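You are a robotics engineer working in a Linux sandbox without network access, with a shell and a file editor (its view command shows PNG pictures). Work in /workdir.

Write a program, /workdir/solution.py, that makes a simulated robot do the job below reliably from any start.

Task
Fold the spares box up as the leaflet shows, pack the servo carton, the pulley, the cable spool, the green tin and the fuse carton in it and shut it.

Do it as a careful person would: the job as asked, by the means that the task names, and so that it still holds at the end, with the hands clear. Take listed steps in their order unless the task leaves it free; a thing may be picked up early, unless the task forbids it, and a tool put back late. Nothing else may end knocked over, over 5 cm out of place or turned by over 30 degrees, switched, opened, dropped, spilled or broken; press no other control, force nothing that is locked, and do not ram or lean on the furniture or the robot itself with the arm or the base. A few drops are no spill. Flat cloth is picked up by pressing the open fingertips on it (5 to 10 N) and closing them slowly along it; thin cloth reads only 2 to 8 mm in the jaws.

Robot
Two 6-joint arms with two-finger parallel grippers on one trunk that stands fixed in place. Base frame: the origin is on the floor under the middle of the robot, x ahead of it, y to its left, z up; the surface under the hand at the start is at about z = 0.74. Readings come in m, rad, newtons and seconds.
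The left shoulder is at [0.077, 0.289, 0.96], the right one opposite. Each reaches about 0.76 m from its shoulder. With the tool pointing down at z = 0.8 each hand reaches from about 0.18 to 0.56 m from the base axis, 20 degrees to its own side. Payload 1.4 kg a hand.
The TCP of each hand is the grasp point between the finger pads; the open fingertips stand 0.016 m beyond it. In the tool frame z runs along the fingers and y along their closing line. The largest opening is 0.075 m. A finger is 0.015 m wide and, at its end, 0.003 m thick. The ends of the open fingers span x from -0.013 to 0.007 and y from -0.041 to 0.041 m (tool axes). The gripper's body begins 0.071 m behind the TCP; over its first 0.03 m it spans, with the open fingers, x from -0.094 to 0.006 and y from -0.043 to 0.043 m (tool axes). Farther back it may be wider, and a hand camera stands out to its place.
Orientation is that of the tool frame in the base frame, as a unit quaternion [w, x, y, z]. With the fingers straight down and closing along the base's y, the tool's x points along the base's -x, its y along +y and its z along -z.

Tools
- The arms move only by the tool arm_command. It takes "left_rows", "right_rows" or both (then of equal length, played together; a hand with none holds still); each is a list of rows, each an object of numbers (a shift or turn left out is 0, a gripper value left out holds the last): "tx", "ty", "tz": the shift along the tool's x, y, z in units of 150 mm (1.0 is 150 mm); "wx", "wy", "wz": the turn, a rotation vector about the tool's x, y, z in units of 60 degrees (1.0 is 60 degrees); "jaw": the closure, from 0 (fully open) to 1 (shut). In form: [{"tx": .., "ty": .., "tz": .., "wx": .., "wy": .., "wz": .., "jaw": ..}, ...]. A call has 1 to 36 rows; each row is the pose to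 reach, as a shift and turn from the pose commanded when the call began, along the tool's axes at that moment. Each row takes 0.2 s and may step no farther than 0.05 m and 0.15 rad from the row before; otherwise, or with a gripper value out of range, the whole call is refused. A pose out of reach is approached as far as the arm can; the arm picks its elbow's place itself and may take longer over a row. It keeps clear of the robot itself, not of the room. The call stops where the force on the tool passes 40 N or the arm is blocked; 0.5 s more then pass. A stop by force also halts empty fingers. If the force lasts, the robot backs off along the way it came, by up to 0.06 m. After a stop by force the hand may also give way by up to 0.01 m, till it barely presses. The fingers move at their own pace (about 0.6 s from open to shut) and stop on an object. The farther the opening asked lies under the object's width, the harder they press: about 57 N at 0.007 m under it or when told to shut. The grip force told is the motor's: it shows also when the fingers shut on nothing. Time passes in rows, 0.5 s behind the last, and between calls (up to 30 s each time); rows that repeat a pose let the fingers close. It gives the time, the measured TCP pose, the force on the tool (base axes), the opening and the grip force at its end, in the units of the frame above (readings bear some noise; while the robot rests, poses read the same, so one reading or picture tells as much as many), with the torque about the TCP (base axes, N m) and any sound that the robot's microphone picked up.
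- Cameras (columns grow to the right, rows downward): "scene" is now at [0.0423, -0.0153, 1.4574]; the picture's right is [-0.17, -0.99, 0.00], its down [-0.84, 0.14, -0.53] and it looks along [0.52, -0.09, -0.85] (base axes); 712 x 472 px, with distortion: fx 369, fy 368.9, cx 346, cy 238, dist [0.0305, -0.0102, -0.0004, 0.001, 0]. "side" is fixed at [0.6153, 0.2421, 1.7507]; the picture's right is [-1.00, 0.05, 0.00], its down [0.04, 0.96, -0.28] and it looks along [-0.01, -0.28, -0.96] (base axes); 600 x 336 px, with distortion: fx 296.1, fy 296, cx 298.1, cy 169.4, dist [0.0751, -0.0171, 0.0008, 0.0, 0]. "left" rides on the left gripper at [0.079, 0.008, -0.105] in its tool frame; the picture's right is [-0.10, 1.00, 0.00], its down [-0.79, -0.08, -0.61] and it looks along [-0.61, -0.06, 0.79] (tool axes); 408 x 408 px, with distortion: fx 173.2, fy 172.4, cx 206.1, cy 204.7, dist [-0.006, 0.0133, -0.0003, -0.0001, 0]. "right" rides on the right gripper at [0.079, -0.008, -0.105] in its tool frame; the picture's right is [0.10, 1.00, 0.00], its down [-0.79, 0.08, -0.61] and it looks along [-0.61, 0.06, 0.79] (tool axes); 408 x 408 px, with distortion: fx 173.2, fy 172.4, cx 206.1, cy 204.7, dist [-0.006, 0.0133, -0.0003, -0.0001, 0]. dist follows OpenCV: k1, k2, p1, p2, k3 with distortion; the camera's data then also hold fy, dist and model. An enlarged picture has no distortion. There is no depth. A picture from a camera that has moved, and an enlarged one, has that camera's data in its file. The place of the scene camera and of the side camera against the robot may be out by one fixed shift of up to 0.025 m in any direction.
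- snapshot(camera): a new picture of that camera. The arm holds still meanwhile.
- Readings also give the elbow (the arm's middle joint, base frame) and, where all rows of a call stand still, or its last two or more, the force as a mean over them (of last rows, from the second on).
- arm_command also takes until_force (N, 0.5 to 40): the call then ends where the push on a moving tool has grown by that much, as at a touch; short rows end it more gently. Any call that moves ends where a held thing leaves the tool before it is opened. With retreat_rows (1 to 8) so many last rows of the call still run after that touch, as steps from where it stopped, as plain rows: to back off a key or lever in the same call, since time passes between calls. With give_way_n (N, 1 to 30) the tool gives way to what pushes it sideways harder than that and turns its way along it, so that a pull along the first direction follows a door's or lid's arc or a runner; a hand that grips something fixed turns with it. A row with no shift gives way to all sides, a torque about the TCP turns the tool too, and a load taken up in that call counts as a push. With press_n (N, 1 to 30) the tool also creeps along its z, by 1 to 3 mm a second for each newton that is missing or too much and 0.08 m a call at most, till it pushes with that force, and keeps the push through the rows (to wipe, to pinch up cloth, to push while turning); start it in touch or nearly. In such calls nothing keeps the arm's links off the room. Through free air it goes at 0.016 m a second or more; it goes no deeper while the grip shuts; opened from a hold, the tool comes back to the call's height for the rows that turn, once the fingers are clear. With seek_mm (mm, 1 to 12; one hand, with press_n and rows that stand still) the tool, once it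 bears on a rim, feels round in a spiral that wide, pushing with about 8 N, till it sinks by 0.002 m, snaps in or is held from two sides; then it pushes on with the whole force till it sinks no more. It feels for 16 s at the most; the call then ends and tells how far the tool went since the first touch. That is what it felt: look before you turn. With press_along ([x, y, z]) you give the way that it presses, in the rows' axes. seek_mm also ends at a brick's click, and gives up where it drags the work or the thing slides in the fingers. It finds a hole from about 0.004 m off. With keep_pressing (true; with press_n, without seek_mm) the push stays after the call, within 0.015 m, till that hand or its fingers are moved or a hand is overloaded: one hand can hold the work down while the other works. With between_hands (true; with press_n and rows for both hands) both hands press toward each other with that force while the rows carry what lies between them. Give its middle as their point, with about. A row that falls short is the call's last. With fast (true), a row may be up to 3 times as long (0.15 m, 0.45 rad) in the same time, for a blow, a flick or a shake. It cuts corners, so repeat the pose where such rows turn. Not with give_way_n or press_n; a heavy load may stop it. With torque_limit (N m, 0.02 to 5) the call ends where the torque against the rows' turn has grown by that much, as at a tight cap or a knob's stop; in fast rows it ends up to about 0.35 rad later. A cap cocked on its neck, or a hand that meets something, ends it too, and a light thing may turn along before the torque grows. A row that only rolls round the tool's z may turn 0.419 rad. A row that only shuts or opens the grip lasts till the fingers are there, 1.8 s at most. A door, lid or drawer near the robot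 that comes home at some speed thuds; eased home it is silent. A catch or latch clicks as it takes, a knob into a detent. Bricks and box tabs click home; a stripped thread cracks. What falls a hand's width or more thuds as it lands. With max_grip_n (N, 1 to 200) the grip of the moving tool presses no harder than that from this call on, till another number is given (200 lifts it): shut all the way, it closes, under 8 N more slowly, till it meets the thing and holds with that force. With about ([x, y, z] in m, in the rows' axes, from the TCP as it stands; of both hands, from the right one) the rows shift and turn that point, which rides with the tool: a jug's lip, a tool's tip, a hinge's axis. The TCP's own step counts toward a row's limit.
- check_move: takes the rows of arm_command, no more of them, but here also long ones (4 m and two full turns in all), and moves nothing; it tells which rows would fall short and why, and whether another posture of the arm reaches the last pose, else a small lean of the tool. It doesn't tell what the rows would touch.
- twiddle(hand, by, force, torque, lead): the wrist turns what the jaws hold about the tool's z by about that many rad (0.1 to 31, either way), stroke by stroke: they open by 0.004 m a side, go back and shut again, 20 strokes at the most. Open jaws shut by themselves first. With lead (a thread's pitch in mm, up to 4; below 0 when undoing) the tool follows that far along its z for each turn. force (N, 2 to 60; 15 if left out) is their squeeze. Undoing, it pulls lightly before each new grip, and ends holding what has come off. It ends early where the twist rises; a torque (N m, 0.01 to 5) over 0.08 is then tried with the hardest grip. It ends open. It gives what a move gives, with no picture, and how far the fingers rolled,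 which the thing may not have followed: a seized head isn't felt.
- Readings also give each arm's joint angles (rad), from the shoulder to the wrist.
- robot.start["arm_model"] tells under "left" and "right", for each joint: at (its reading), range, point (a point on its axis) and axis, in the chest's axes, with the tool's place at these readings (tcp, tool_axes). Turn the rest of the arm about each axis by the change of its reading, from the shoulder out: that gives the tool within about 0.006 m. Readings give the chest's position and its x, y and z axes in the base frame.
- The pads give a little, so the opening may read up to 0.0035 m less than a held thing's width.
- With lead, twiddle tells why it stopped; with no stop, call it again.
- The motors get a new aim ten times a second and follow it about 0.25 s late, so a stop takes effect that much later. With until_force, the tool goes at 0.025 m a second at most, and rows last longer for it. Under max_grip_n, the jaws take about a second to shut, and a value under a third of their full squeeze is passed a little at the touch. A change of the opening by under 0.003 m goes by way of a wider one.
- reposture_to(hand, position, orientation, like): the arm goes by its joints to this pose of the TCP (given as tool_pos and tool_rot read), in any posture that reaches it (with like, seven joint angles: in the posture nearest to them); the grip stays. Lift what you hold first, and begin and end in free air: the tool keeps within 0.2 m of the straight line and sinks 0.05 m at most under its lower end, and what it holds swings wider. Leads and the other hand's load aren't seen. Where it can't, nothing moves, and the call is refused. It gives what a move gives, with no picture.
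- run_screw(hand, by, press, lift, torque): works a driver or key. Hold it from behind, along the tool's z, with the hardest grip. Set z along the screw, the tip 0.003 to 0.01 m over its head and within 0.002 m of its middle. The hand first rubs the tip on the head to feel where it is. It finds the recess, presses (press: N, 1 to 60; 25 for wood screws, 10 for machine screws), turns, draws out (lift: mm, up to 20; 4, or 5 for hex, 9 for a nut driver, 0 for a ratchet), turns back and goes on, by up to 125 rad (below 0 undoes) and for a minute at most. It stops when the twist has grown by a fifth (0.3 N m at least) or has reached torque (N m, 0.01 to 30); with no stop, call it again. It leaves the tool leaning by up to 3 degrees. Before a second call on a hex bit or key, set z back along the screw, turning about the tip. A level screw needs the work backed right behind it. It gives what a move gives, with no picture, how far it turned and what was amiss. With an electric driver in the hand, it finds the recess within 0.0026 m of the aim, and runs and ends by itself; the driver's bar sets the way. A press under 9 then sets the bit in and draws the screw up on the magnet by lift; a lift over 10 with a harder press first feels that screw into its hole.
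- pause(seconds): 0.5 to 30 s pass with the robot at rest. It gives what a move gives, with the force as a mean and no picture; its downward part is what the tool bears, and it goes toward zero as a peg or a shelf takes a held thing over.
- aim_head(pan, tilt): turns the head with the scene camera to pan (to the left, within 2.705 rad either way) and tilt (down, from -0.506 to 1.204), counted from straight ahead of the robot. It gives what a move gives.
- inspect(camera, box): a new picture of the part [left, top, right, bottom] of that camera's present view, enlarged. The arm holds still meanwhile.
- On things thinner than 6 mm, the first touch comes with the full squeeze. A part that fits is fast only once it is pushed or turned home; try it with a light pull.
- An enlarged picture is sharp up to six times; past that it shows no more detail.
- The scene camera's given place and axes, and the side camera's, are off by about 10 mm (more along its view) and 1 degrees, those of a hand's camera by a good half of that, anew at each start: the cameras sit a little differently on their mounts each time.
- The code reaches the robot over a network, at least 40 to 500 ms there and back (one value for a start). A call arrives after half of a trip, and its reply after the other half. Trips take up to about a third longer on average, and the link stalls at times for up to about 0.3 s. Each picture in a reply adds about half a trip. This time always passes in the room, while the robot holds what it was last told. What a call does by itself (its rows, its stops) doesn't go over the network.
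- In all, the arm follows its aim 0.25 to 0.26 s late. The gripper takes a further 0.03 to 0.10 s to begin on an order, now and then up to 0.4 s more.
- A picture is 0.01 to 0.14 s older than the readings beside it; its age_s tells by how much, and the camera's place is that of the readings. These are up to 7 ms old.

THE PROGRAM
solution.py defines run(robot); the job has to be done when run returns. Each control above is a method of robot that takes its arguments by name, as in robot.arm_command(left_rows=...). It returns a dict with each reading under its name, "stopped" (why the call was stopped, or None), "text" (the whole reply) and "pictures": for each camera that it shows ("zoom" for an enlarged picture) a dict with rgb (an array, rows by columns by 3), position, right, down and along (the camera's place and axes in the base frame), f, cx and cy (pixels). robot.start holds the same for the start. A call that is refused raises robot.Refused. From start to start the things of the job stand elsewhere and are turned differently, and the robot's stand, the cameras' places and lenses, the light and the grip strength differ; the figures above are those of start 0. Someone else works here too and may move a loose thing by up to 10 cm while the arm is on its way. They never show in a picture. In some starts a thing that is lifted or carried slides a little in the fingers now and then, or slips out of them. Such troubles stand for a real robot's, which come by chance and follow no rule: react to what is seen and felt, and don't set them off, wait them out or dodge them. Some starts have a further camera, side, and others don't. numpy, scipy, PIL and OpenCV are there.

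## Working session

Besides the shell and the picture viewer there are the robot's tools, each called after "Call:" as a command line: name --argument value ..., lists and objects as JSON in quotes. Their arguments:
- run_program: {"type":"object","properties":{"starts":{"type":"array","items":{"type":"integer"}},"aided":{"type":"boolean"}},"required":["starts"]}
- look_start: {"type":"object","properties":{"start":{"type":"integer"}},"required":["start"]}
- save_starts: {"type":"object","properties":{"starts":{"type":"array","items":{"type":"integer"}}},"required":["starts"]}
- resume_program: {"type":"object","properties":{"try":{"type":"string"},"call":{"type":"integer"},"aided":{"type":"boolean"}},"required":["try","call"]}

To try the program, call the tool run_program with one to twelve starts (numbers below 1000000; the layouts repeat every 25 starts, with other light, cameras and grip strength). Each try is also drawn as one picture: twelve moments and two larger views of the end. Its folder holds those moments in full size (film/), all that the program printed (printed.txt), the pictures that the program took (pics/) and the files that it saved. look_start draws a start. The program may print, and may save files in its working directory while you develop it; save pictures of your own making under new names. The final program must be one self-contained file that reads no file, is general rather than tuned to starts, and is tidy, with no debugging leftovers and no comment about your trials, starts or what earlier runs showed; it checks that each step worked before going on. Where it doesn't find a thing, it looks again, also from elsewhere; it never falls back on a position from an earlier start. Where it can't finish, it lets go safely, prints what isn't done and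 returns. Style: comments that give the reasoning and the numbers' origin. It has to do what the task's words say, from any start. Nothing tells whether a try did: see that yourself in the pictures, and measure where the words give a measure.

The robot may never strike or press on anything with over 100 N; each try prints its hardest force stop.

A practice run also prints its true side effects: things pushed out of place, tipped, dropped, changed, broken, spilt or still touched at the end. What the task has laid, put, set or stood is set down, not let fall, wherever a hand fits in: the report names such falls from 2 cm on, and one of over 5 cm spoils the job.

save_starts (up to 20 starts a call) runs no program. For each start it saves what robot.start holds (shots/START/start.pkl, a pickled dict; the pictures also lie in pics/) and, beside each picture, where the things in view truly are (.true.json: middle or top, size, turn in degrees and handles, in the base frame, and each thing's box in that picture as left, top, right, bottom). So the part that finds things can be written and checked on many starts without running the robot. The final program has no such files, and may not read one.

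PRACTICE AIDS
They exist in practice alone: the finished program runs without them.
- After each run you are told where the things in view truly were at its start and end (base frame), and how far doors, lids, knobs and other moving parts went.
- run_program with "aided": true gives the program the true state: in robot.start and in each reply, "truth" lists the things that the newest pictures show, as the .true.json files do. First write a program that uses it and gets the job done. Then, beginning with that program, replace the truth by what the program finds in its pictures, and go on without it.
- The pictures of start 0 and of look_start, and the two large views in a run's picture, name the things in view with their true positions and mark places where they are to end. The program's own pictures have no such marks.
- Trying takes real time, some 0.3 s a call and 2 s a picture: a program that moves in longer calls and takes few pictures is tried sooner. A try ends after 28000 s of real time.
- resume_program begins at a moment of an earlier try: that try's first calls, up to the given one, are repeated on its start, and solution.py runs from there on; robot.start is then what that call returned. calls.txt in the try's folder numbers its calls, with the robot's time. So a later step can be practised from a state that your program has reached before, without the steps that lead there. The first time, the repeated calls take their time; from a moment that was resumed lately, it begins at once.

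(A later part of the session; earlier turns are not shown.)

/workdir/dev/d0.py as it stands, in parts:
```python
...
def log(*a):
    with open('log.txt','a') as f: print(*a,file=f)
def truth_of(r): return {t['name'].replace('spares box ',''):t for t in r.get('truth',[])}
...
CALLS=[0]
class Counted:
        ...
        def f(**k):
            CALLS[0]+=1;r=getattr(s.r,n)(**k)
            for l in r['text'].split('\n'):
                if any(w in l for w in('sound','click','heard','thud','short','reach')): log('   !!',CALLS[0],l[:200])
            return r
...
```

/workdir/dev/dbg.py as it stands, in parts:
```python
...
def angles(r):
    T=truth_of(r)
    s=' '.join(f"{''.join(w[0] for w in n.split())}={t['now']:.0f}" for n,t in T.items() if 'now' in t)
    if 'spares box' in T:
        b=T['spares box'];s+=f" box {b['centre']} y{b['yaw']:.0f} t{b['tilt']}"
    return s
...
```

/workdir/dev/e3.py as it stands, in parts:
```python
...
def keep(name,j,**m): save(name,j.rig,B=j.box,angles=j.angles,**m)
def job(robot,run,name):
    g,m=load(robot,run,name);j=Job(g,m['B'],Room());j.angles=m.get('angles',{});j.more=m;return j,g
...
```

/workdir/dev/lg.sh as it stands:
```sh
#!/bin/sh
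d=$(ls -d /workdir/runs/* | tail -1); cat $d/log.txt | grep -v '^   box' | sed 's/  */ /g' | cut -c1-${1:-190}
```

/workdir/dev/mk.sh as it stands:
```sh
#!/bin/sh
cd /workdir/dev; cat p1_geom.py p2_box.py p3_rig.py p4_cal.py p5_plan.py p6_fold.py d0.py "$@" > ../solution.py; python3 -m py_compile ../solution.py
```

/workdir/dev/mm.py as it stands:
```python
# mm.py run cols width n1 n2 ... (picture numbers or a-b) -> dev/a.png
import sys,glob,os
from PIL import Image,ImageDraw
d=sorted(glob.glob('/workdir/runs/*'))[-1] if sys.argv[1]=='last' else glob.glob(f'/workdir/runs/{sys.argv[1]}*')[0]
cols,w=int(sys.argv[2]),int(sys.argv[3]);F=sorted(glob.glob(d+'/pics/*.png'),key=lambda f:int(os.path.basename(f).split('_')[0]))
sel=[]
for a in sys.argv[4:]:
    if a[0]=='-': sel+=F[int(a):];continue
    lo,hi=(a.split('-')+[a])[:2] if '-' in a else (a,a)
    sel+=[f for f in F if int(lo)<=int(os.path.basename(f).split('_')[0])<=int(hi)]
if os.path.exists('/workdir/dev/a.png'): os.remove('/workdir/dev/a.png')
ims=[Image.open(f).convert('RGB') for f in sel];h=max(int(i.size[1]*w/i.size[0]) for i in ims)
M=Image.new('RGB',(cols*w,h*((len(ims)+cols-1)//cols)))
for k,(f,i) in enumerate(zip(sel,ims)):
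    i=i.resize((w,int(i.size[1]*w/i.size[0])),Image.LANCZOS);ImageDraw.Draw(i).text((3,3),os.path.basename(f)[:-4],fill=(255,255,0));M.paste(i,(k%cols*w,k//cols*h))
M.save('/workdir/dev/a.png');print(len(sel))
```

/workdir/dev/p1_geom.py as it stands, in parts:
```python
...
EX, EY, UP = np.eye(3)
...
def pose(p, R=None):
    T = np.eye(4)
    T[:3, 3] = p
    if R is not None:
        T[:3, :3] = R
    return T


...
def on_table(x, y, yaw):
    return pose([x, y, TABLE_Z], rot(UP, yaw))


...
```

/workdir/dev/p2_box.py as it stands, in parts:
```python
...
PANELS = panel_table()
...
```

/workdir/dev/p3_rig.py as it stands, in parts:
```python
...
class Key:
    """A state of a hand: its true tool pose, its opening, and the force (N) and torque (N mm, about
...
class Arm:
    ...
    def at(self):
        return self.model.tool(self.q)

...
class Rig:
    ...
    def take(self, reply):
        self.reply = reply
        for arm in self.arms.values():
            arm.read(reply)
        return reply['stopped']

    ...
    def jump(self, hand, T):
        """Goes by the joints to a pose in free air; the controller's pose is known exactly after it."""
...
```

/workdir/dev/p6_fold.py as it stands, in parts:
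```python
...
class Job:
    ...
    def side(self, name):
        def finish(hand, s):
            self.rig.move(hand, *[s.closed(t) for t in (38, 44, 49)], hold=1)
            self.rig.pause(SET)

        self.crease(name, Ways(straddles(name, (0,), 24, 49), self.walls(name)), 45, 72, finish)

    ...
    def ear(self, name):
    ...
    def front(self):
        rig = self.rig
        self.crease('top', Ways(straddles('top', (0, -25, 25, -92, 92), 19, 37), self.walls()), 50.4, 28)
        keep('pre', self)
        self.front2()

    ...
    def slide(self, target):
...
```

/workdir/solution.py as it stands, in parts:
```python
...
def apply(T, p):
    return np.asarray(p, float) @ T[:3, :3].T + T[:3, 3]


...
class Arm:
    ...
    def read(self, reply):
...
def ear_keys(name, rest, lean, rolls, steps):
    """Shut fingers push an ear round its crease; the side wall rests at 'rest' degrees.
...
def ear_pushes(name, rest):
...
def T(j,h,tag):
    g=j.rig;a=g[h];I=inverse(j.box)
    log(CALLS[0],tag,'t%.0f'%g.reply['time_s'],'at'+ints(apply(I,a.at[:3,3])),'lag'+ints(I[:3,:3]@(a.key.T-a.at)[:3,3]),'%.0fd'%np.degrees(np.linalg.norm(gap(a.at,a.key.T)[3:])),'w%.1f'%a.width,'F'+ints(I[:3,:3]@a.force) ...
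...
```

Call:
resume_program --try "031_start16" --call 171 --aided true

```text
start 16: the program ran to its end; ended at 447 s after 3 calls; force stops 1, the hardest at 40 N; side effects: none; picture: runs/032_start16/film.png
truly, at the start (base frame, m): spares box middle [0.343, 0.111, 0.741], turned -84.0 degrees; servo carton middle [0.406, 0.399, 0.757], turned 139.0 degrees; spares box inside top [0.345, 0.112, 0.743], turned -84.0 degrees; pulley middle [0.334, 0.469, 0.756], turned 139.0 degrees; cable spool middle [0.473, 0.474, 0.756], turned 139.0 degrees; green tin middle [0.412, 0.559, 0.756], turned 139.0 degrees; fuse carton middle [0.526, 0.551, 0.755], turned 139.0 degrees; spares box right front ear middle [0.257, -0.033, 0.741], turned to -0.0 degrees (shut 90.0, open 0.0); spares box front wall middle [0.244, 0.1, 0.741], turned to -0.0 degrees (shut 90.0, open 0.0); spares box wall top middle [0.219, 0.098, 0.741], turned to -0.0 degrees (shut 90.0, open 0.0); spares box inner wall middle [0.193, 0.095, 0.741], turned to -0.0 degrees (shut 90.0, open 0.0); spares box right side middle [0.358, -0.022, 0.741], turned to 0.0 degrees (shut 90.0, open 0.0); spares tray middle [0.432, 0.503, 0.746], turned 139.0 degrees; spares box left side middle [0.328, 0.245, 0.741], turned to 0.0 degrees (shut 90.0, open 0.0); spares box right back ear middle [0.456, -0.011, 0.741], turned to 0.0 degrees (shut 90.0, open 0.0); spares box back wall middle [0.442, 0.122, 0.741], turned to -0.0 degrees (shut 90.0, open 0.0)
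truly, at the end (base frame, m): spares box middle [0.347, 0.126, 0.741], turned -84.0 degrees; servo carton middle [0.406, 0.399, 0.757], turned 139.0 degrees; spares box inside top [0.349, 0.127, 0.743], turned -84.0 degrees; pulley middle [0.334, 0.469, 0.756], turned 139.0 degrees; cable spool middle [0.473, 0.474, 0.756], turned 139.0 degrees; green tin middle [0.412, 0.559, 0.756], turned 139.0 degrees; fuse carton middle [0.526, 0.551, 0.755], turned 139.0 degrees; spares box right side middle [0.36, 0.01, 0.763], turned to 75.2 degrees (shut 90.0, open 0.0); spares box right front ear middle [0.259, -0.001, 0.763], turned to -0.0 degrees (shut 90.0, open 0.0); spares box right back ear middle [0.458, 0.021, 0.763], turned to 0.1 degrees (shut 90.0, open 0.0); spares box front wall middle [0.249, 0.116, 0.742], turned to 0.1 degrees (shut 90.0, open 0.0); spares box wall top middle [0.223, 0.113, 0.742], turned to -0.0 degrees (shut 90.0, open 0.0); spares box inner wall middle [0.198, 0.11, 0.742], turned to -0.0 degrees (shut 90.0, open 0.0); spares box back wall middle [0.446, 0.137, 0.742], turned to 0.1 degrees (shut 90.0, open 0.0); spares box left front ear middle [0.232, 0.248, 0.746], turned to 0.3 degrees (shut 90.0, open 0.0); spares box left side middle [0.333, 0.259, 0.746], turned to 11.8 degrees (shut 90.0, open 0.0)
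truly, parts that move: spares box right front ear turns from 90 (shut) to 0 (open) degrees: -0 at the start, -0 to -0 on the way, -0 at the end; spares box front wall turns from 90 (shut) to 0 (open) degrees: -0 at the start, -0 to 0.2 on the way, 0.1 at the end; spares box wall top turns from 90 (shut) to 0 (open) degrees: -0 at the start, -0 to -0 on the way, -0 at the end; spares box inner wall turns from 90 (shut) to 0 (open) degrees: -0 at the start, -0 to -0 on the way, -0 at the end; spares box right side turns from 90 (shut) to 0 (open) degrees: 0 at the start, 0 to 75.6 on the way, 75.2 at the end; spares box left side turns from 90 (shut) to 0 (open) degrees: 0 at the start, -0.1 to 72.9 on the way, 11.8 at the end; spares box right back ear turns from 90 (shut) to 0 (open) degrees: 0 at the start, 0 to 0.1 on the way, 0.1 at the end; spares box back wall turns from 90 (shut) to 0 (open) degrees: -0 at the start, -0 to 0.2 on the way, 0.1 at the end
```

```bash
cd /workdir/dev; ./lg.sh 170; python3 mm.py last 4 330 -12
```

```text
choice right 15.0 10.0 None
top 25 1 -20
 fit right 64 0.13 ls74(4) lbe77(4)
Traceback (most recent call last):
 File "solution.py", line 1536, in run
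 j.front()
 ~~~~~~~^^
 File "solution.py", line 1330, in front
 self.crease('top', Ways(straddles('top', (0, -25, 25, -92, 92), 19, 37), self.walls()), 50.4, 28)
 ~~~~~~~~~~~^^^^^^^^^^^^^^^^^^^^^^^^^^^^^^^^^^^^^^^^^^^^^^^^^^^^^^^^^^^^^^^^^^^^^^^^^^^^^^^^^^^^^^
 File "solution.py", line 1260, in crease
 self.angles.update({k: max(0.0, fit.angles[k]) for k in creases})
 ^^^^^^^^^^
AttributeError: 'NoneType' object has no attribute 'angles'

1
```

```bash
cd /workdir/dev; cat >> e3.py <<'EOF'
NAMES={'front wall':'front','wall top':'top','inner wall':'inner','back wall':'back'}
def recover(robot,n,run=9,lift=True):
    j,g=job(robot,run,'cal');CALLS[0]=n
    g.take(robot.start)
    for h,a in g.arms.items():
        a.sent=a.told;a.key=Key(a.at,a.width);a.trim=np.zeros(6)
        g.jump(h,pose(UP*max(0,830-a.at[2,3]))@a.at)
    A={}
    for cam in ('side','scene'):
        t=truth_of(g.robot.snapshot(camera=cam))
        A.update({NAMES.get(k,k):v['now'] for k,v in t.items() if 'now' in v})
        if 'spares box' in t: b=t['spares box']
    j.box=on_table(b['centre'][0]*1000-3,b['centre'][1]*1000-3,b['yaw']);j.angles={k:v for k,v in A.items() if k in PANELS and v>1.5}
    log('recovered',j.box[:2,3],b['yaw'],{k:v for k,v in A.items() if v>1.5})
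    return j,g
def guarded(f):
    def run(robot):
        try: f(robot)
        except Exception as e:
            import traceback;log(''.join(l for l in traceback.format_exc().splitlines(True) if '~' not in l and '^' not in l)[-700:])
    return run
EOF
cat > e2.py <<'EOF'
@guarded
def run(robot):
    j,g=recover(robot,117)
    if j.angles.get('left side',0)<70:
        j.side('left side');keep('sides',j);return
    j.slide(on_table(440,10,-92))
    keep('sides',j)
    for n in ('left front ear','right front ear','left back ear','right back ear'):
        j.ear(n)
    keep('ears',j)
    j.front()
    keep('front',j)
EOF
./mk.sh e3.py e2.py; sed -n '113,120p' ../runs/031*/calls.txt | cut -c1-100
```

```text
113 228.9 s arm_command
114 230.8 s arm_command
115 230.9 s snapshot
116 232.9 s arm_command
117 233.0 s snapshot
118 234.8 s arm_command
119 237.2 s arm_command
120 241.4 s arm_command
```

Call:
resume_program --try "031_start16" --call 117 --aided true

```text
start 16: the program ran to its end; ended at 329 s after 36 calls; force stops 0; side effects: none; picture: runs/033_start16/film.png
truly, at the start (base frame, m): spares box middle [0.343, 0.111, 0.741], turned -84.0 degrees; servo carton middle [0.406, 0.399, 0.757], turned 139.0 degrees; spares box inside top [0.345, 0.112, 0.743], turned -84.0 degrees; pulley middle [0.334, 0.469, 0.756], turned 139.0 degrees; cable spool middle [0.473, 0.474, 0.756], turned 139.0 degrees; green tin middle [0.412, 0.559, 0.756], turned 139.0 degrees; fuse carton middle [0.526, 0.551, 0.755], turned 139.0 degrees; spares box right front ear middle [0.257, -0.033, 0.741], turned to -0.0 degrees (shut 90.0, open 0.0); spares box front wall middle [0.244, 0.1, 0.741], turned to -0.0 degrees (shut 90.0, open 0.0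); spares box wall top middle [0.219, 0.098, 0.741], turned to -0.0 degrees (shut 90.0, open 0.0); spares box inner wall middle [0.193, 0.095, 0.741], turned to -0.0 degrees (shut 90.0, open 0.0); spares box right side middle [0.358, -0.022, 0.741], turned to 0.0 degrees (shut 90.0, open 0.0); spares tray middle [0.432, 0.503, 0.746], turned 139.0 degrees; spares box left side middle [0.328, 0.245, 0.741], turned to 0.0 degrees (shut 90.0, open 0.0); spares box right back ear middle [0.456, -0.011, 0.741], turned to 0.0 degrees (shut 90.0, open 0.0); spares box back wall middle [0.442, 0.122, 0.741], turned to -0.0 degrees (shut 90.0, open 0.0)
truly, at the end (base frame, m): spares box middle [0.352, 0.1, 0.742], turned -83.0 degrees; servo carton middle [0.406, 0.399, 0.757], turned 139.0 degrees; spares box inside top [0.354, 0.1, 0.743], turned -83.0 degrees; pulley middle [0.334, 0.469, 0.756], turned 139.0 degrees; cable spool middle [0.473, 0.474, 0.756], turned 139.0 degrees; green tin middle [0.412, 0.559, 0.756], turned 139.0 degrees; fuse carton middle [0.526, 0.551, 0.755], turned 139.0 degrees; spares box left side middle [0.338, 0.215, 0.764], turned to 79.7 degrees (shut 90.0, open 0.0); spares box left back ear middle [0.436, 0.227, 0.763], turned to -1.1 degrees (shut 90.0, open 0.0); spares box left front ear middle [0.237, 0.202, 0.764], turned to -1.0 degrees (shut 90.0, open 0.0); spares box back wall middle [0.451, 0.112, 0.742], turned to 0.0 degrees (shut 90.0, open 0.0); spares box front wall middle [0.254, 0.088, 0.742], turned to 0.1 degrees (shut 90.0, open 0.0); spares box wall top middle [0.228, 0.084, 0.742], turned to -0.1 degrees (shut 90.0, open 0.0); spares box left lid wing middle [0.532, 0.247, 0.742], turned to 0.4 degrees (shut 90.0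, open 0.0); spares box inner wall middle [0.203, 0.081, 0.742], turned to -0.0 degrees (shut 90.0, open 0.0); spares box lid middle [0.544, 0.124, 0.742], turned to -0.0 degrees (shut 90.0, open 0.0)
truly, parts that move: spares box right front ear turns from 90 (shut) to 0 (open) degrees: -0 at the start, -0 to -0 on the way, -0 at the end; spares box front wall turns from 90 (shut) to 0 (open) degrees: -0 at the start, -0 to 0.4 on the way, 0.1 at the end; spares box wall top turns from 90 (shut) to 0 (open) degrees: -0 at the start, -0.1 to -0 on the way, -0.1 at the end; spares box inner wall turns from 90 (shut) to 0 (open) degrees: -0 at the start, -0 to -0 on the way, -0 at the end; spares box right side turns from 90 (shut) to 0 (open) degrees: 0 at the start, 0 to 75.6 on the way, 74.7 at the end; spares box left side turns from 90 (shut) to 0 (open) degrees: 0 at the start, -0.1 to 137.2 on the way, 79.7 at the end; spares box right back ear turns from 90 (shut) to 0 (open) degrees: 0 at the start, 0 to 0 on the way, 0 at the end; spares box back wall turns from 90 (shut) to 0 (open) degrees: -0 at the start, -0 to 0.2 on the way, 0 at the end
```

```bash
cd /workdir/dev; ./lg.sh 150 | grep -v ' fit'; python3 mm.py last 4 330 -12
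```

```text
recovered [344. 123.] -84.0 {'left side': 11.8, 'right side': 75.3}
choice left 9.9 0.0 None
left side 0 1 0
126 stroke 61 t251 at(-117 2 18) lag(3 -2 2) 1d w51.6 F(-1 -0 15) ls=42 box (349 122 741 -84 0) 
132 stroke 58 t266 at(-113 0 18) lag(2 -0 1) 0d w52.3 F(-2 -2 19) ls=65 
138 stroke 54 t281 at(-109 -0 16) lag(2 0 2) 0d w45.7 F(-1 -2 19) ls=79 box (350 117 741 -83 0) 
141 bent t298 at(-99 0 10) lag(9 -0 3) 1d w16.4 F(-4 -1 18) ls=118 box (353 106 741 -83 0) 
147 stroke 27 t309 at(-91 1 9) lag(-3 -1 2) 2d w20.5 F(-1 1 18) ls=131 rs=75 box (352 101 741 -83 0) 
150 bent t325 at(-91 1 10) lag(2 -1 3) 0d w16.8 F(-0 0 19) ls=135 lbe=-3 lfe=-3 
saved sides after call 153
8
```

```bash
cd /workdir/runs; for n in 38 39 40 41 76 77 78 79 80 81 85 86 91 97 103 109 117; do echo "$(sed -n ${n}p 027*/calls.txt | cut -c1-30) | $(sed -n ${n}p 031*/calls.txt| cut -c1-30) | $(sed -n ${n}p 032*/calls.txt| cut -c1-30) | $(sed -n ${n}p 033*/calls.txt| cut -c1-30)"; done; ls 033*
```

```text
38 69.8 s arm_command | 38 69.8 s arm_command | 38 69.8 s arm_command | 38 69.8 s arm_command
39 71.3 s pause | 39 71.3 s pause | 39 71.3 s pause | 39 71.3 s pause
40 72.2 s reposture_to | 40 72.2 s reposture_to | 40 72.2 s reposture_to | 40 72.2 s reposture_to
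41 73.4 s arm_command | 41 73.4 s arm_command | 41 73.4 s arm_command | 41 73.4 s arm_command
76 138.6 s arm_command | 76 138.6 s arm_command | 76 138.6 s arm_command | 76 138.6 s arm_command
77 138.7 s snapshot | 77 138.0 s snapshot | 77 138.0 s snapshot | 77 138.0 s snapshot
78 140.3 s arm_command | 78 138.8 s reposture_to | 78 138.8 s reposture_to | 78 138.8 s reposture_to
79 141.9 s arm_command | 79 139.7 s reposture_to | 79 139.7 s reposture_to | 79 139.7 s reposture_to
80 143.0 s arm_command | 80 140.9 s arm_command | 80 140.9 s arm_command | 80 140.9 s arm_command
81 144.3 s arm_command | 81 142.2 s arm_command | 81 142.2 s arm_command | 81 142.2 s arm_command
85 149.5 s arm_command | 85 153.8 s arm_command | 85 153.8 s arm_command | 85 153.8 s arm_command
86 150.3 s arm_command | 86 155.1 s arm_command | 86 155.1 s arm_command | 86 155.1 s arm_command
91 156.8 s arm_command | 91 169.2 s arm_command | 91 168.6 s arm_command | 91 168.6 s arm_command
97 164.4 s arm_command | 97 184.4 s arm_command | 97 183.4 s arm_command | 97 183.4 s arm_command
103 171.9 s arm_command | 103 199.7 s arm_command | 103 198.2 s arm_command | 103 198.2 s arm_command
109 179.5 s arm_command | 109 211.4 s arm_command | 109 213.2 s arm_command | 109 213.2 s arm_command
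117 188.8 s arm_command | 117 233.0 s snapshot | 117 235.6 s snapshot | 117 235.6 s snapshot
calls.txt
film
film.png
log.txt
pics
printed.txt
sides.pkl
solution.py
```

```bash
cd /workdir/dev; sed -i 's/recover(robot,117)/recover(robot,153)/' e2.py; ./mk.sh e3.py e2.py
```

```text
(no output)
```

Call:
resume_program --try "033_start16" --call 153 --aided true

```text
start 16: the program ran to its end; ended at 387 s after 25 calls; force stops 0; side effects: none; picture: runs/034_start16/film.png
truly, at the start (base frame, m): spares box middle [0.343, 0.111, 0.741], turned -84.0 degrees; servo carton middle [0.406, 0.399, 0.757], turned 139.0 degrees; spares box inside top [0.345, 0.112, 0.743], turned -84.0 degrees; pulley middle [0.334, 0.469, 0.756], turned 139.0 degrees; cable spool middle [0.473, 0.474, 0.756], turned 139.0 degrees; green tin middle [0.412, 0.559, 0.756], turned 139.0 degrees; fuse carton middle [0.526, 0.551, 0.755], turned 139.0 degrees; spares box right front ear middle [0.257, -0.033, 0.741], turned to -0.0 degrees (shut 90.0, open 0.0); spares box front wall middle [0.244, 0.1, 0.741], turned to -0.0 degrees (shut 90.0, open 0.0); spares box wall top middle [0.219, 0.098, 0.741], turned to -0.0 degrees (shut 90.0, open 0.0); spares box inner wall middle [0.193, 0.095, 0.741], turned to -0.0 degrees (shut 90.0, open 0.0); spares box right side middle [0.358, -0.022, 0.741], turned to 0.0 degrees (shut 90.0, open 0.0); spares tray middle [0.432, 0.503, 0.746], turned 139.0 degrees; spares box left side middle [0.328, 0.245, 0.741], turned to 0.0 degrees (shut 90.0, open 0.0); spares box right back ear middle [0.456, -0.011, 0.741], turned to 0.0 degrees (shut 90.0, open 0.0); spares box back wall middle [0.442, 0.122, 0.741], turned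 to -0.0 degrees (shut 90.0, open 0.0)
truly, at the end (base frame, m): spares box middle [0.442, 0.014, 0.741], turned -91.0 degrees; servo carton middle [0.406, 0.399, 0.757], turned 139.0 degrees; spares box inside top [0.443, 0.014, 0.743], turned -91.0 degrees; pulley middle [0.334, 0.469, 0.756], turned 139.0 degrees; cable spool middle [0.473, 0.474, 0.756], turned 139.0 degrees; green tin middle [0.412, 0.559, 0.756], turned 139.0 degrees; fuse carton middle [0.526, 0.551, 0.755], turned 139.0 degrees; spares box left front ear middle [0.368, 0.106, 0.771], turned to 85.4 degrees (shut 90.0, open 0.0); spares box right side middle [0.439, -0.103, 0.763], turned to 75.7 degrees (shut 90.0, open 0.0); spares box front wall middle [0.342, 0.016, 0.742], turned to 0.1 degrees (shut 90.0, open 0.0); spares box right back ear middle [0.538, -0.105, 0.763], turned to 0.0 degrees (shut 90.0, open 0.0); spares box left side middle [0.444, 0.132, 0.763], turned to 73.9 degrees (shut 90.0, open 0.0); spares box wall top middle [0.317, 0.017, 0.742], turned to -0.0 degrees (shut 90.0, open 0.0); spares box right front ear middle [0.337, -0.101, 0.763], turned to -0.0 degrees (shut 90.0, open 0.0); spares box inner wall middle [0.291, 0.018, 0.742], turned to -0.0 degrees (shut 90.0, open 0.0); spares box back wall middle [0.541, 0.012, 0.742], turned to 0.0 degrees (shut 90.0, open 0.0)
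truly, parts that move: spares box right front ear turns from 90 (shut) to 0 (open) degrees: -0 at the start, -0 to -0 on the way, -0 at the end; spares box front wall turns from 90 (shut) to 0 (open) degrees: -0 at the start, -0 to 0.4 on the way, 0.1 at the end; spares box wall top turns from 90 (shut) to 0 (open) degrees: -0 at the start, -0 to -0 on the way, -0 at the end; spares box inner wall turns from 90 (shut) to 0 (open) degrees: -0 at the start, -0 to -0 on the way, -0 at the end; spares box right side turns from 90 (shut) to 0 (open) degrees: 0 at the start, 0 to 89.4 on the way, 75.7 at the end; spares box left side turns from 90 (shut) to 0 (open) degrees: 0 at the start, 0 to 135.9 on the way, 73.9 at the end; spares box right back ear turns from 90 (shut) to 0 (open) degrees: 0 at the start, 0 to 0 on the way, 0 at the end; spares box back wall turns from 90 (shut) to 0 (open) degrees: -0 at the start, -0.2 to 0.7 on the way, 0 at the end
```

```bash
cd /workdir/dev; ./lg.sh 150 | grep -v ' fit'; python3 mm.py last 4 330 -12
```

```text
recovered [343. 97.] -84.0 {'left side': 77.7}
choice left 25.0 0.0 None
165 slid t340 at(-109 3 86) lag(2 2 4) 1d w30.3 F(-0 -0 -1) ls=78 box (444 14 742 -91 0) 
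saved sides after call 165
choice left 18.8 5.1843151624049515 1.0
left front ear (60, 60)
173 bent t368 at(-85 -46 28) lag(4 2 -1) 1d w0.5 F(-1 -1 0) rs=89 lfe=145 ls=74 box (442 14 741 -91 0) 
175 held t381 at(-81 -42 27) lag(-0 -2 -0) 0d w0.5 F(-0 -1 0) 
177 left t384 at(-79 -97 85) lag(-4 -0 3) 1d w0.5 F(0 -0 -1) lfe=85 
Traceback (most recent call last):
 File "solution.py", line 1550, in run
 try: f(robot)
 File "solution.py", line 1562, in run
 j.ear(n)
 File "solution.py", line 1309, in ear
 choice = self.prepare(*self.ear_ways(name))
 File "solution.py", line 1299, in ear_ways
 return (Ways(ear_pushes(name, self.angles[side]), self.walls(name)),
KeyError: 'right side'

7
```

```bash
cd /workdir/dev; sed -i "s/recover(robot,153)/recover(robot,153);j.angles['right side']=75/" e2.py; ./mk.sh e3.py e2.py
```

```text
(no output)
```

Call:
resume_program --try "033_start16" --call 153 --aided true

```text
start 16: the program ran to its end; ended at 695 s after 132 calls; force stops 0; side effects: spares box inner is still touched; picture: runs/035_start16/film.png
truly, at the start (base frame, m): spares box middle [0.343, 0.111, 0.741], turned -84.0 degrees; servo carton middle [0.406, 0.399, 0.757], turned 139.0 degrees; spares box inside top [0.345, 0.112, 0.743], turned -84.0 degrees; pulley middle [0.334, 0.469, 0.756], turned 139.0 degrees; cable spool middle [0.473, 0.474, 0.756], turned 139.0 degrees; green tin middle [0.412, 0.559, 0.756], turned 139.0 degrees; fuse carton middle [0.526, 0.551, 0.755], turned 139.0 degrees; spares box right front ear middle [0.257, -0.033, 0.741], turned to -0.0 degrees (shut 90.0, open 0.0); spares box front wall middle [0.244, 0.1, 0.741], turned to -0.0 degrees (shut 90.0, open 0.0); spares box wall top middle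 [0.219, 0.098, 0.741], turned to -0.0 degrees (shut 90.0, open 0.0); spares box inner wall middle [0.193, 0.095, 0.741], turned to -0.0 degrees (shut 90.0, open 0.0); spares box right side middle [0.358, -0.022, 0.741], turned to 0.0 degrees (shut 90.0, open 0.0); spares tray middle [0.432, 0.503, 0.746], turned 139.0 degrees; spares box left side middle [0.328, 0.245, 0.741], turned to 0.0 degrees (shut 90.0, open 0.0); spares box right back ear middle [0.456, -0.011, 0.741], turned to 0.0 degrees (shut 90.0, open 0.0); spares box back wall middle [0.442, 0.122, 0.741], turned to -0.0 degrees (shut 90.0, open 0.0)
truly, at the end (base frame, m): spares box middle [0.45, 0.013, 0.741], turned -91.0 degrees; servo carton middle [0.406, 0.399, 0.757], turned 139.0 degrees; spares box inside top [0.452, 0.013, 0.743], turned -91.0 degrees; pulley middle [0.334, 0.469, 0.756], turned 139.0 degrees; cable spool middle [0.473, 0.474, 0.756], turned 139.0 degrees; green tin middle [0.412, 0.559, 0.756], turned 139.0 degrees; fuse carton middle [0.526, 0.551, 0.755], turned 139.0 degrees; spares box left front ear middle [0.376, 0.103, 0.769], turned to 84.0 degrees (shut 90.0, open 0.0); spares box inner wall middle [0.377, 0.014, 0.805], turned to 20.7 degrees (shut 90.0, open 0.0); spares box wall top middle [0.36, 0.015, 0.787], turned to 46.1 degrees (shut 90.0, open 0.0); spares box right side middle [0.448, -0.104, 0.764], turned to 76.1 degrees (shut 90.0, open 0.0); spares box front wall middle [0.366, 0.014, 0.763], turned to 69.5 degrees (shut 90.0, open 0.0); spares box right back ear middle [0.534, -0.084, 0.769], turned to 62.0 degrees (shut 90.0, open 0.0); spares box right front ear middle [0.372, -0.075, 0.77], turned to 83.3 degrees (shut 90.0, open 0.0); spares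 box left side middle [0.453, 0.129, 0.764], turned to 78.1 degrees (shut 90.0, open 0.0); spares box back wall middle [0.55, 0.011, 0.742], turned to 0.0 degrees (shut 90.0, open 0.0)
truly, parts that move: spares box right front ear turns from 90 (shut) to 0 (open) degrees: -0 at the start, -0 to 138 on the way, 83.3 at the end; spares box front wall turns from 90 (shut) to 0 (open) degrees: -0 at the start, -0.2 to 94.3 on the way, 69.5 at the end; spares box wall top turns from 90 (shut) to 0 (open) degrees: -0 at the start, -0 to 69.1 on the way, 46.1 at the end; spares box inner wall turns from 90 (shut) to 0 (open) degrees: -0 at the start, -1 to 30.4 on the way, 20.7 at the end; spares box right side turns from 90 (shut) to 0 (open) degrees: 0 at the start, 0 to 84.5 on the way, 76.1 at the end; spares box left side turns from 90 (shut) to 0 (open) degrees: 0 at the start, 0 to 89.8 on the way, 78.1 at the end; spares box right back ear turns from 90 (shut) to 0 (open) degrees: 0 at the start, 0 to 141.2 on the way, 62 at the end; spares box back wall turns from 90 (shut) to 0 (open) degrees: -0 at the start, -0.1 to 0.5 on the way, 0 at the end
```

```bash
cd /workdir/dev; ./lg.sh 150 | grep -v ' fit'; python3 mm.py last 4 330 -12
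```

```text
recovered [343. 97.] -84.0 {'left side': 77.7}
choice left 25.0 0.0 None
165 slid t340 at(-109 3 85) lag(1 2 5) 1d w30.1 F(1 -0 0) ls=78 box (444 14 741 -91 0) 
saved sides after call 165
choice left 18.7 5.1843151624049515 1.08
left front ear (60, 60)
171 bent t366 at(-85 -46 26) lag(4 2 0) 1d w0.6 F(-1 -3 1) lfe=139 rs=75 
173 held t380 at(-80 -42 27) lag(-0 -2 -1) 0d w0.6 F(-0 -1 0) ls=75 
175 left t382 at(-76 -100 84) lag(-3 2 3) 1d w0.6 F(0 0 -1) lfe=80 
choice right 17.8 5.506620689952989 0.6
right front ear (60, 60)
182 bent t413 at(85 -49 28) lag(-5 2 -1) 1d w0.0 F(1 -2 1) rfe=138 rs=82 
184 held t426 at(81 -46 27) lag(-1 -1 -0) 0d w0.0 F(0 -1 0) rfe=136 rs=79 
186 left t429 at(73 -101 84) lag(4 0 4) 1d w0.0 F(-0 2 -0) rfe=80 rs=76 
choice left 17.3 6.607604135351556 1.08
left back ear (40, 40)
193 bent t458 at(-84 50 25) lag(5 -3 1) 1d w0.6 F(0 2 1) lbe=141 ls=81 
197 held t473 at(-78 47 28) lag(-0 0 -1) 0d w0.6 F(0 1 1) lbe=133 ls=74 
199 left t476 at(-74 103 88) lag(-6 -2 -1) 1d w0.6 F(-1 -2 -1) lbe=76 
choice right 16.1 7.832013958485442 1.08
right back ear (-40, 5)
206 bent t500 at(85 54 26) lag(-4 -1 1) 1d w0.0 F(-1 1 1) rbe=141 rs=81 
210 held t516 at(80 52 27) lag(1 1 -0) 0d w0.0 F(0 0 -0) rbe=135 rs=76 
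212 left t518 at(80 98 85) lag(8 0 2) 1d w0.0 F(0 -0 -0) rbe=61 rs=66 
saved ears after call 213
choice right 15.5 8.0 None
top 0 1 -20
219 stroke 63 t542 at(3 -134 20) lag(-3 5 5) 2d w51.5 F(1 -1 19) wt=12 box (442 13 742 -91 0) 
220 held t555 at(3 -133 20) lag(-3 5 5) 2d w50.9 F(-1 0 18) 
226 stroke 61 t566 at(4 -134 19) lag(-4 7 6) 2d w47.4 F(0 -2 18) iw=10 wt=41 box (446 13 742 -91 0) 
227 held t579 at(4 -134 19) lag(-4 7 6) 2d w46.9 F(-1 -0 18) iw=-0 wt=18 
233 stroke 58 t594 at(4 -132 19) lag(-4 8 5) 2d w45.7 F(-0 -4 18) iw=9 wt=52 box (450 12 742 -91 0) 
234 held t607 at(4 -132 19) lag(-4 8 5) 2d w45.1 F(-2 -0 18) iw=1 wt=25 
240 stroke 54 t618 at(4 -126 18) lag(-4 6 4) 2d w44.7 F(-1 -3 18) iw=10 wt=69 
241 held t630 at(4 -127 18) lag(-4 7 4) 2d w44.7 F(-0 -2 18) 
saved pre after call 244
choice left 13.0 7.95 4.02
roll (-65, -1, -20)
250 lift 0 t649 at(-64 -145 7) lag(-1 -1 -1) 0d w66.4 F(-1 0 1) iw=1 wt=38 
252 lift 1 t650 at(-60 -126 11) lag(-5 -9 -3) 2d w66.4 F(0 -2 1) 
253 lift 2 t652 at(-60 -117 25) lag(-5 -11 -3) 2d w59.9 F(-1 -2 -1) iw=4 wt=49 fw=4 
255 lift 3 t654 at(-60 -102 43) lag(-5 -16 -3) 3d w50.4 F(-0 -2 -3) iw=6 wt=60 fw=13 
256 lift 4 t656 at(-61 -94 58) lag(-4 -9 -2) 2d w40.2 F(0 -3 -2) fw=25 
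258 lift 5 t658 at(-61 -73 73) lag(-4 -9 -5) 2d w34.4 F(0 -3 -1) fw=46 
259 lift 6 t660 at(-60 -44 81) lag(-5 -13 -7) 3d w29.8 F(-1 -4 0) wt=62 fw=67 rfe=84 
261 lift 7 t662 at(-61 -18 71) lag(-4 -13 -4) 3d w30.2 F(0 -3 1) rs=70 lfe=108 rfe=113 fw=88 
264 lifted t672 at(-65 -154 103) lag(1 0 1) 1d w9.4 F(0 0 1) iw=2 rfe=80 wt=38 lfe=80 fw=50 
saved roll after call 264
265 key 0 t674 at(-65 -153 74) lag(-0 1 -1) 0d w9.4 F(-0 0 1) 
267 key 1 t675 at(-63 -118 81) lag(-2 -9 -3) 2d w39.9 F(-1 -2 0) wt=40 fw=58 
268 key 2 t677 at(-63 -92 79) lag(-2 -7 -2) 2d w51.7 F(-1 -1 1) lfe=86 wt=44 fw=78 rfe=85 
270 key 3 t679 at(-63 -68 69) lag(-2 -4 -1) 1d w51.7 F(1 -2 1) lfe=106 iw=4 rs=72 wt=49 fw=93 rfe=109 ls=76 
271 key 4 t680 at(-64 -63 57) lag(-1 -1 -2) 0d w56.4 F(0 -3 4) lfe=115 wt=60 rs=78 iw=8 rfe=117 ls=79 
273 key 5 t681 at(-63 -63 53) lag(-2 -1 -12) 1d w56.4 F(1 -5 11) iw=12 
274 key 6 t683 at(-62 -57 51) lag(-3 -4 -16) 2d w42.1 F(-1 -4 15) lfe=117 iw=14 wt=63 rs=81 rfe=119 ls=81 
276 key 7 t684 at(-62 -56 50) lag(-3 -5 -23) 2d w36.7 F(-2 -7 24) iw=17 
277 key 8 t686 at(-62 -58 45) lag(-3 -5 -28) 2d w35.8 F(-3 -7 27) iw=30 wt=56 
279 key 9 t687 at(-59 -62 52) lag(-6 -10 -34) 3d w10.5 F(-3 -4 22) wt=64 iw=20 rs=83 
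281 pinched t689 at(-58 -60 51) lag(-7 -12 -34) 3d w0.1 F(-3 -3 22) ls=84 
284 left t692 at(-66 -76 82) lag(1 5 6) 1d w29.7 F(1 0 0) rs=76 lfe=84 wt=47 fw=69 rfe=83 ls=78 
saved front after call 285
12
```

```bash
cd /workdir/dev; ls ../runs/035*/pics/*.png | xargs -n1 basename | tr '\n' ' ' | cut -c1-700; python3 mm.py last 4 330 238-256 318-345
```

```text
189_left.png 192_side.png 193_scene.png 195_left.png 201_left.png 207_left.png 213_left.png 220_right.png 226_right.png 233_left.png 241_left.png 247_right.png 255_right.png 260_right.png 268_right.png 275_right.png 283_right.png 291_right.png 295_left.png 299_zoom.png 302_zoom.png 305_zoom.png 308_zoom.png 312_left.png 315_zoom.png 318_zoom.png 321_zoom.png 324_zoom.png 327_zoom.png 329_zoom.png 332_left.png 
9
```

View /workdir/dev/a.png

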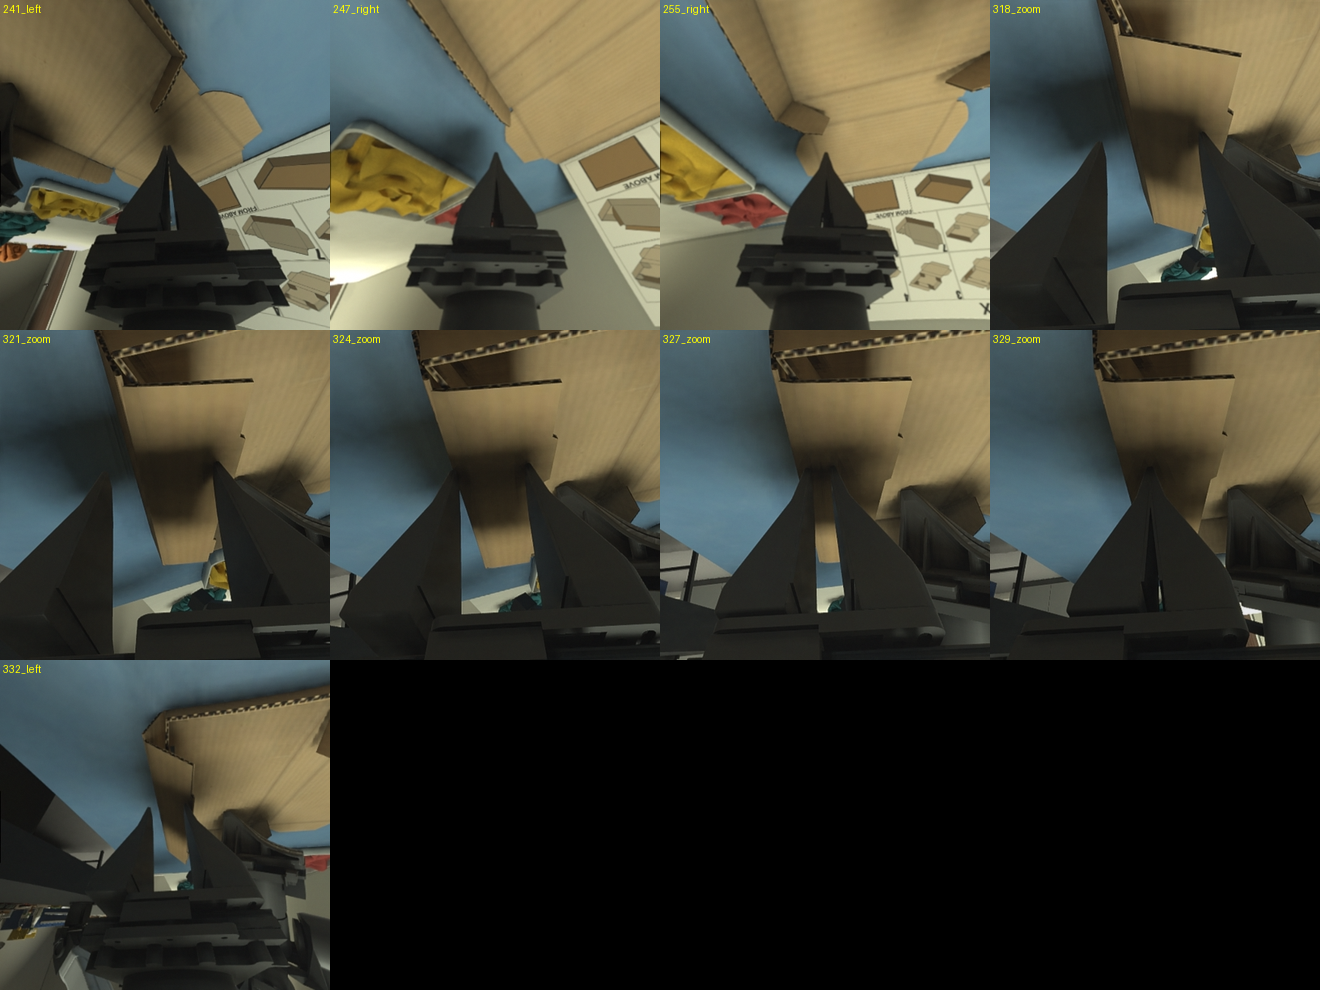

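```bash
cd /workdir/dev; cat > t10.py <<'EOF'
exec(open('/workdir/solution.py').read())
W=[w for w in ear_pushes('right back ear',75) if w.rolls==(-40,5) and abs(w.cost-7.832)<.01]
for w in W:
    print(w.cost,w.lean@UP)
    for k,key in enumerate(ear_keys('right back ear',75,w.lean,w.rolls,10)[0]):
        print(k,key.T[:3,3],'x',key.T[:3,0].round(1),'z',key.T[:3,2].round(1),'wedge top',apply(key.T,[-39,0,-40]))
EOF
python3 t10.py
```

```text
7.832013958485442 [-0.  -0.2  1. ]
0 [140.1 109.9  20.4] x [-0.6 -0.7 -0.2] z [ 0.   0.2 -1. ] wedge top [165.2 129.2  66.4]
1 [130.6 113.8  23.1] x [-0.6 -0.8 -0.2] z [ 0.   0.2 -1. ] wedge top [153.2 135.   69.6]
2 [119.5 114.5  25.7] x [-0.5 -0.8 -0.2] z [ 0.   0.2 -1. ] wedge top [139.6 137.2  72.6]
3 [108.3 112.   27.3] x [-0.4 -0.9 -0.2] z [ 0.   0.2 -1. ] wedge top [125.7 136.2  74.6]
4 [ 98.1 106.9  27.8] x [-0.4 -0.9 -0.2] z [ 0.   0.2 -1. ] wedge top [112.7 132.3  75.3]
5 [89.  99.9 27.3] x [-0.3 -0.9 -0.2] z [ 0.   0.2 -1. ] wedge top [100.7 126.3  75.1]
6 [76.7 92.5 27.6] x [-0.2 -0.9 -0.2] z [ 0.   0.2 -1. ] wedge top [ 85.5 119.7  75.6]
7 [69.5 83.  27.7] x [-0.1 -1.  -0.2] z [ 0.   0.2 -1. ] wedge top [ 75.2 110.7  75.8]
8 [70.6 71.5 27.5] x [-0.1 -1.  -0.2] z [ 0.   0.2 -1. ] wedge top [73.3 99.5 75.7]
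9 [74.5 61.2 27.1] x [ 0.  -1.  -0.2] z [ 0.   0.2 -1. ] wedge top [74.1 89.4 75.3]
10 [81.  52.6 26.4] x [ 0.1 -1.  -0.2] z [ 0.   0.2 -1. ] wedge top [77.6 80.6 74.6]
```

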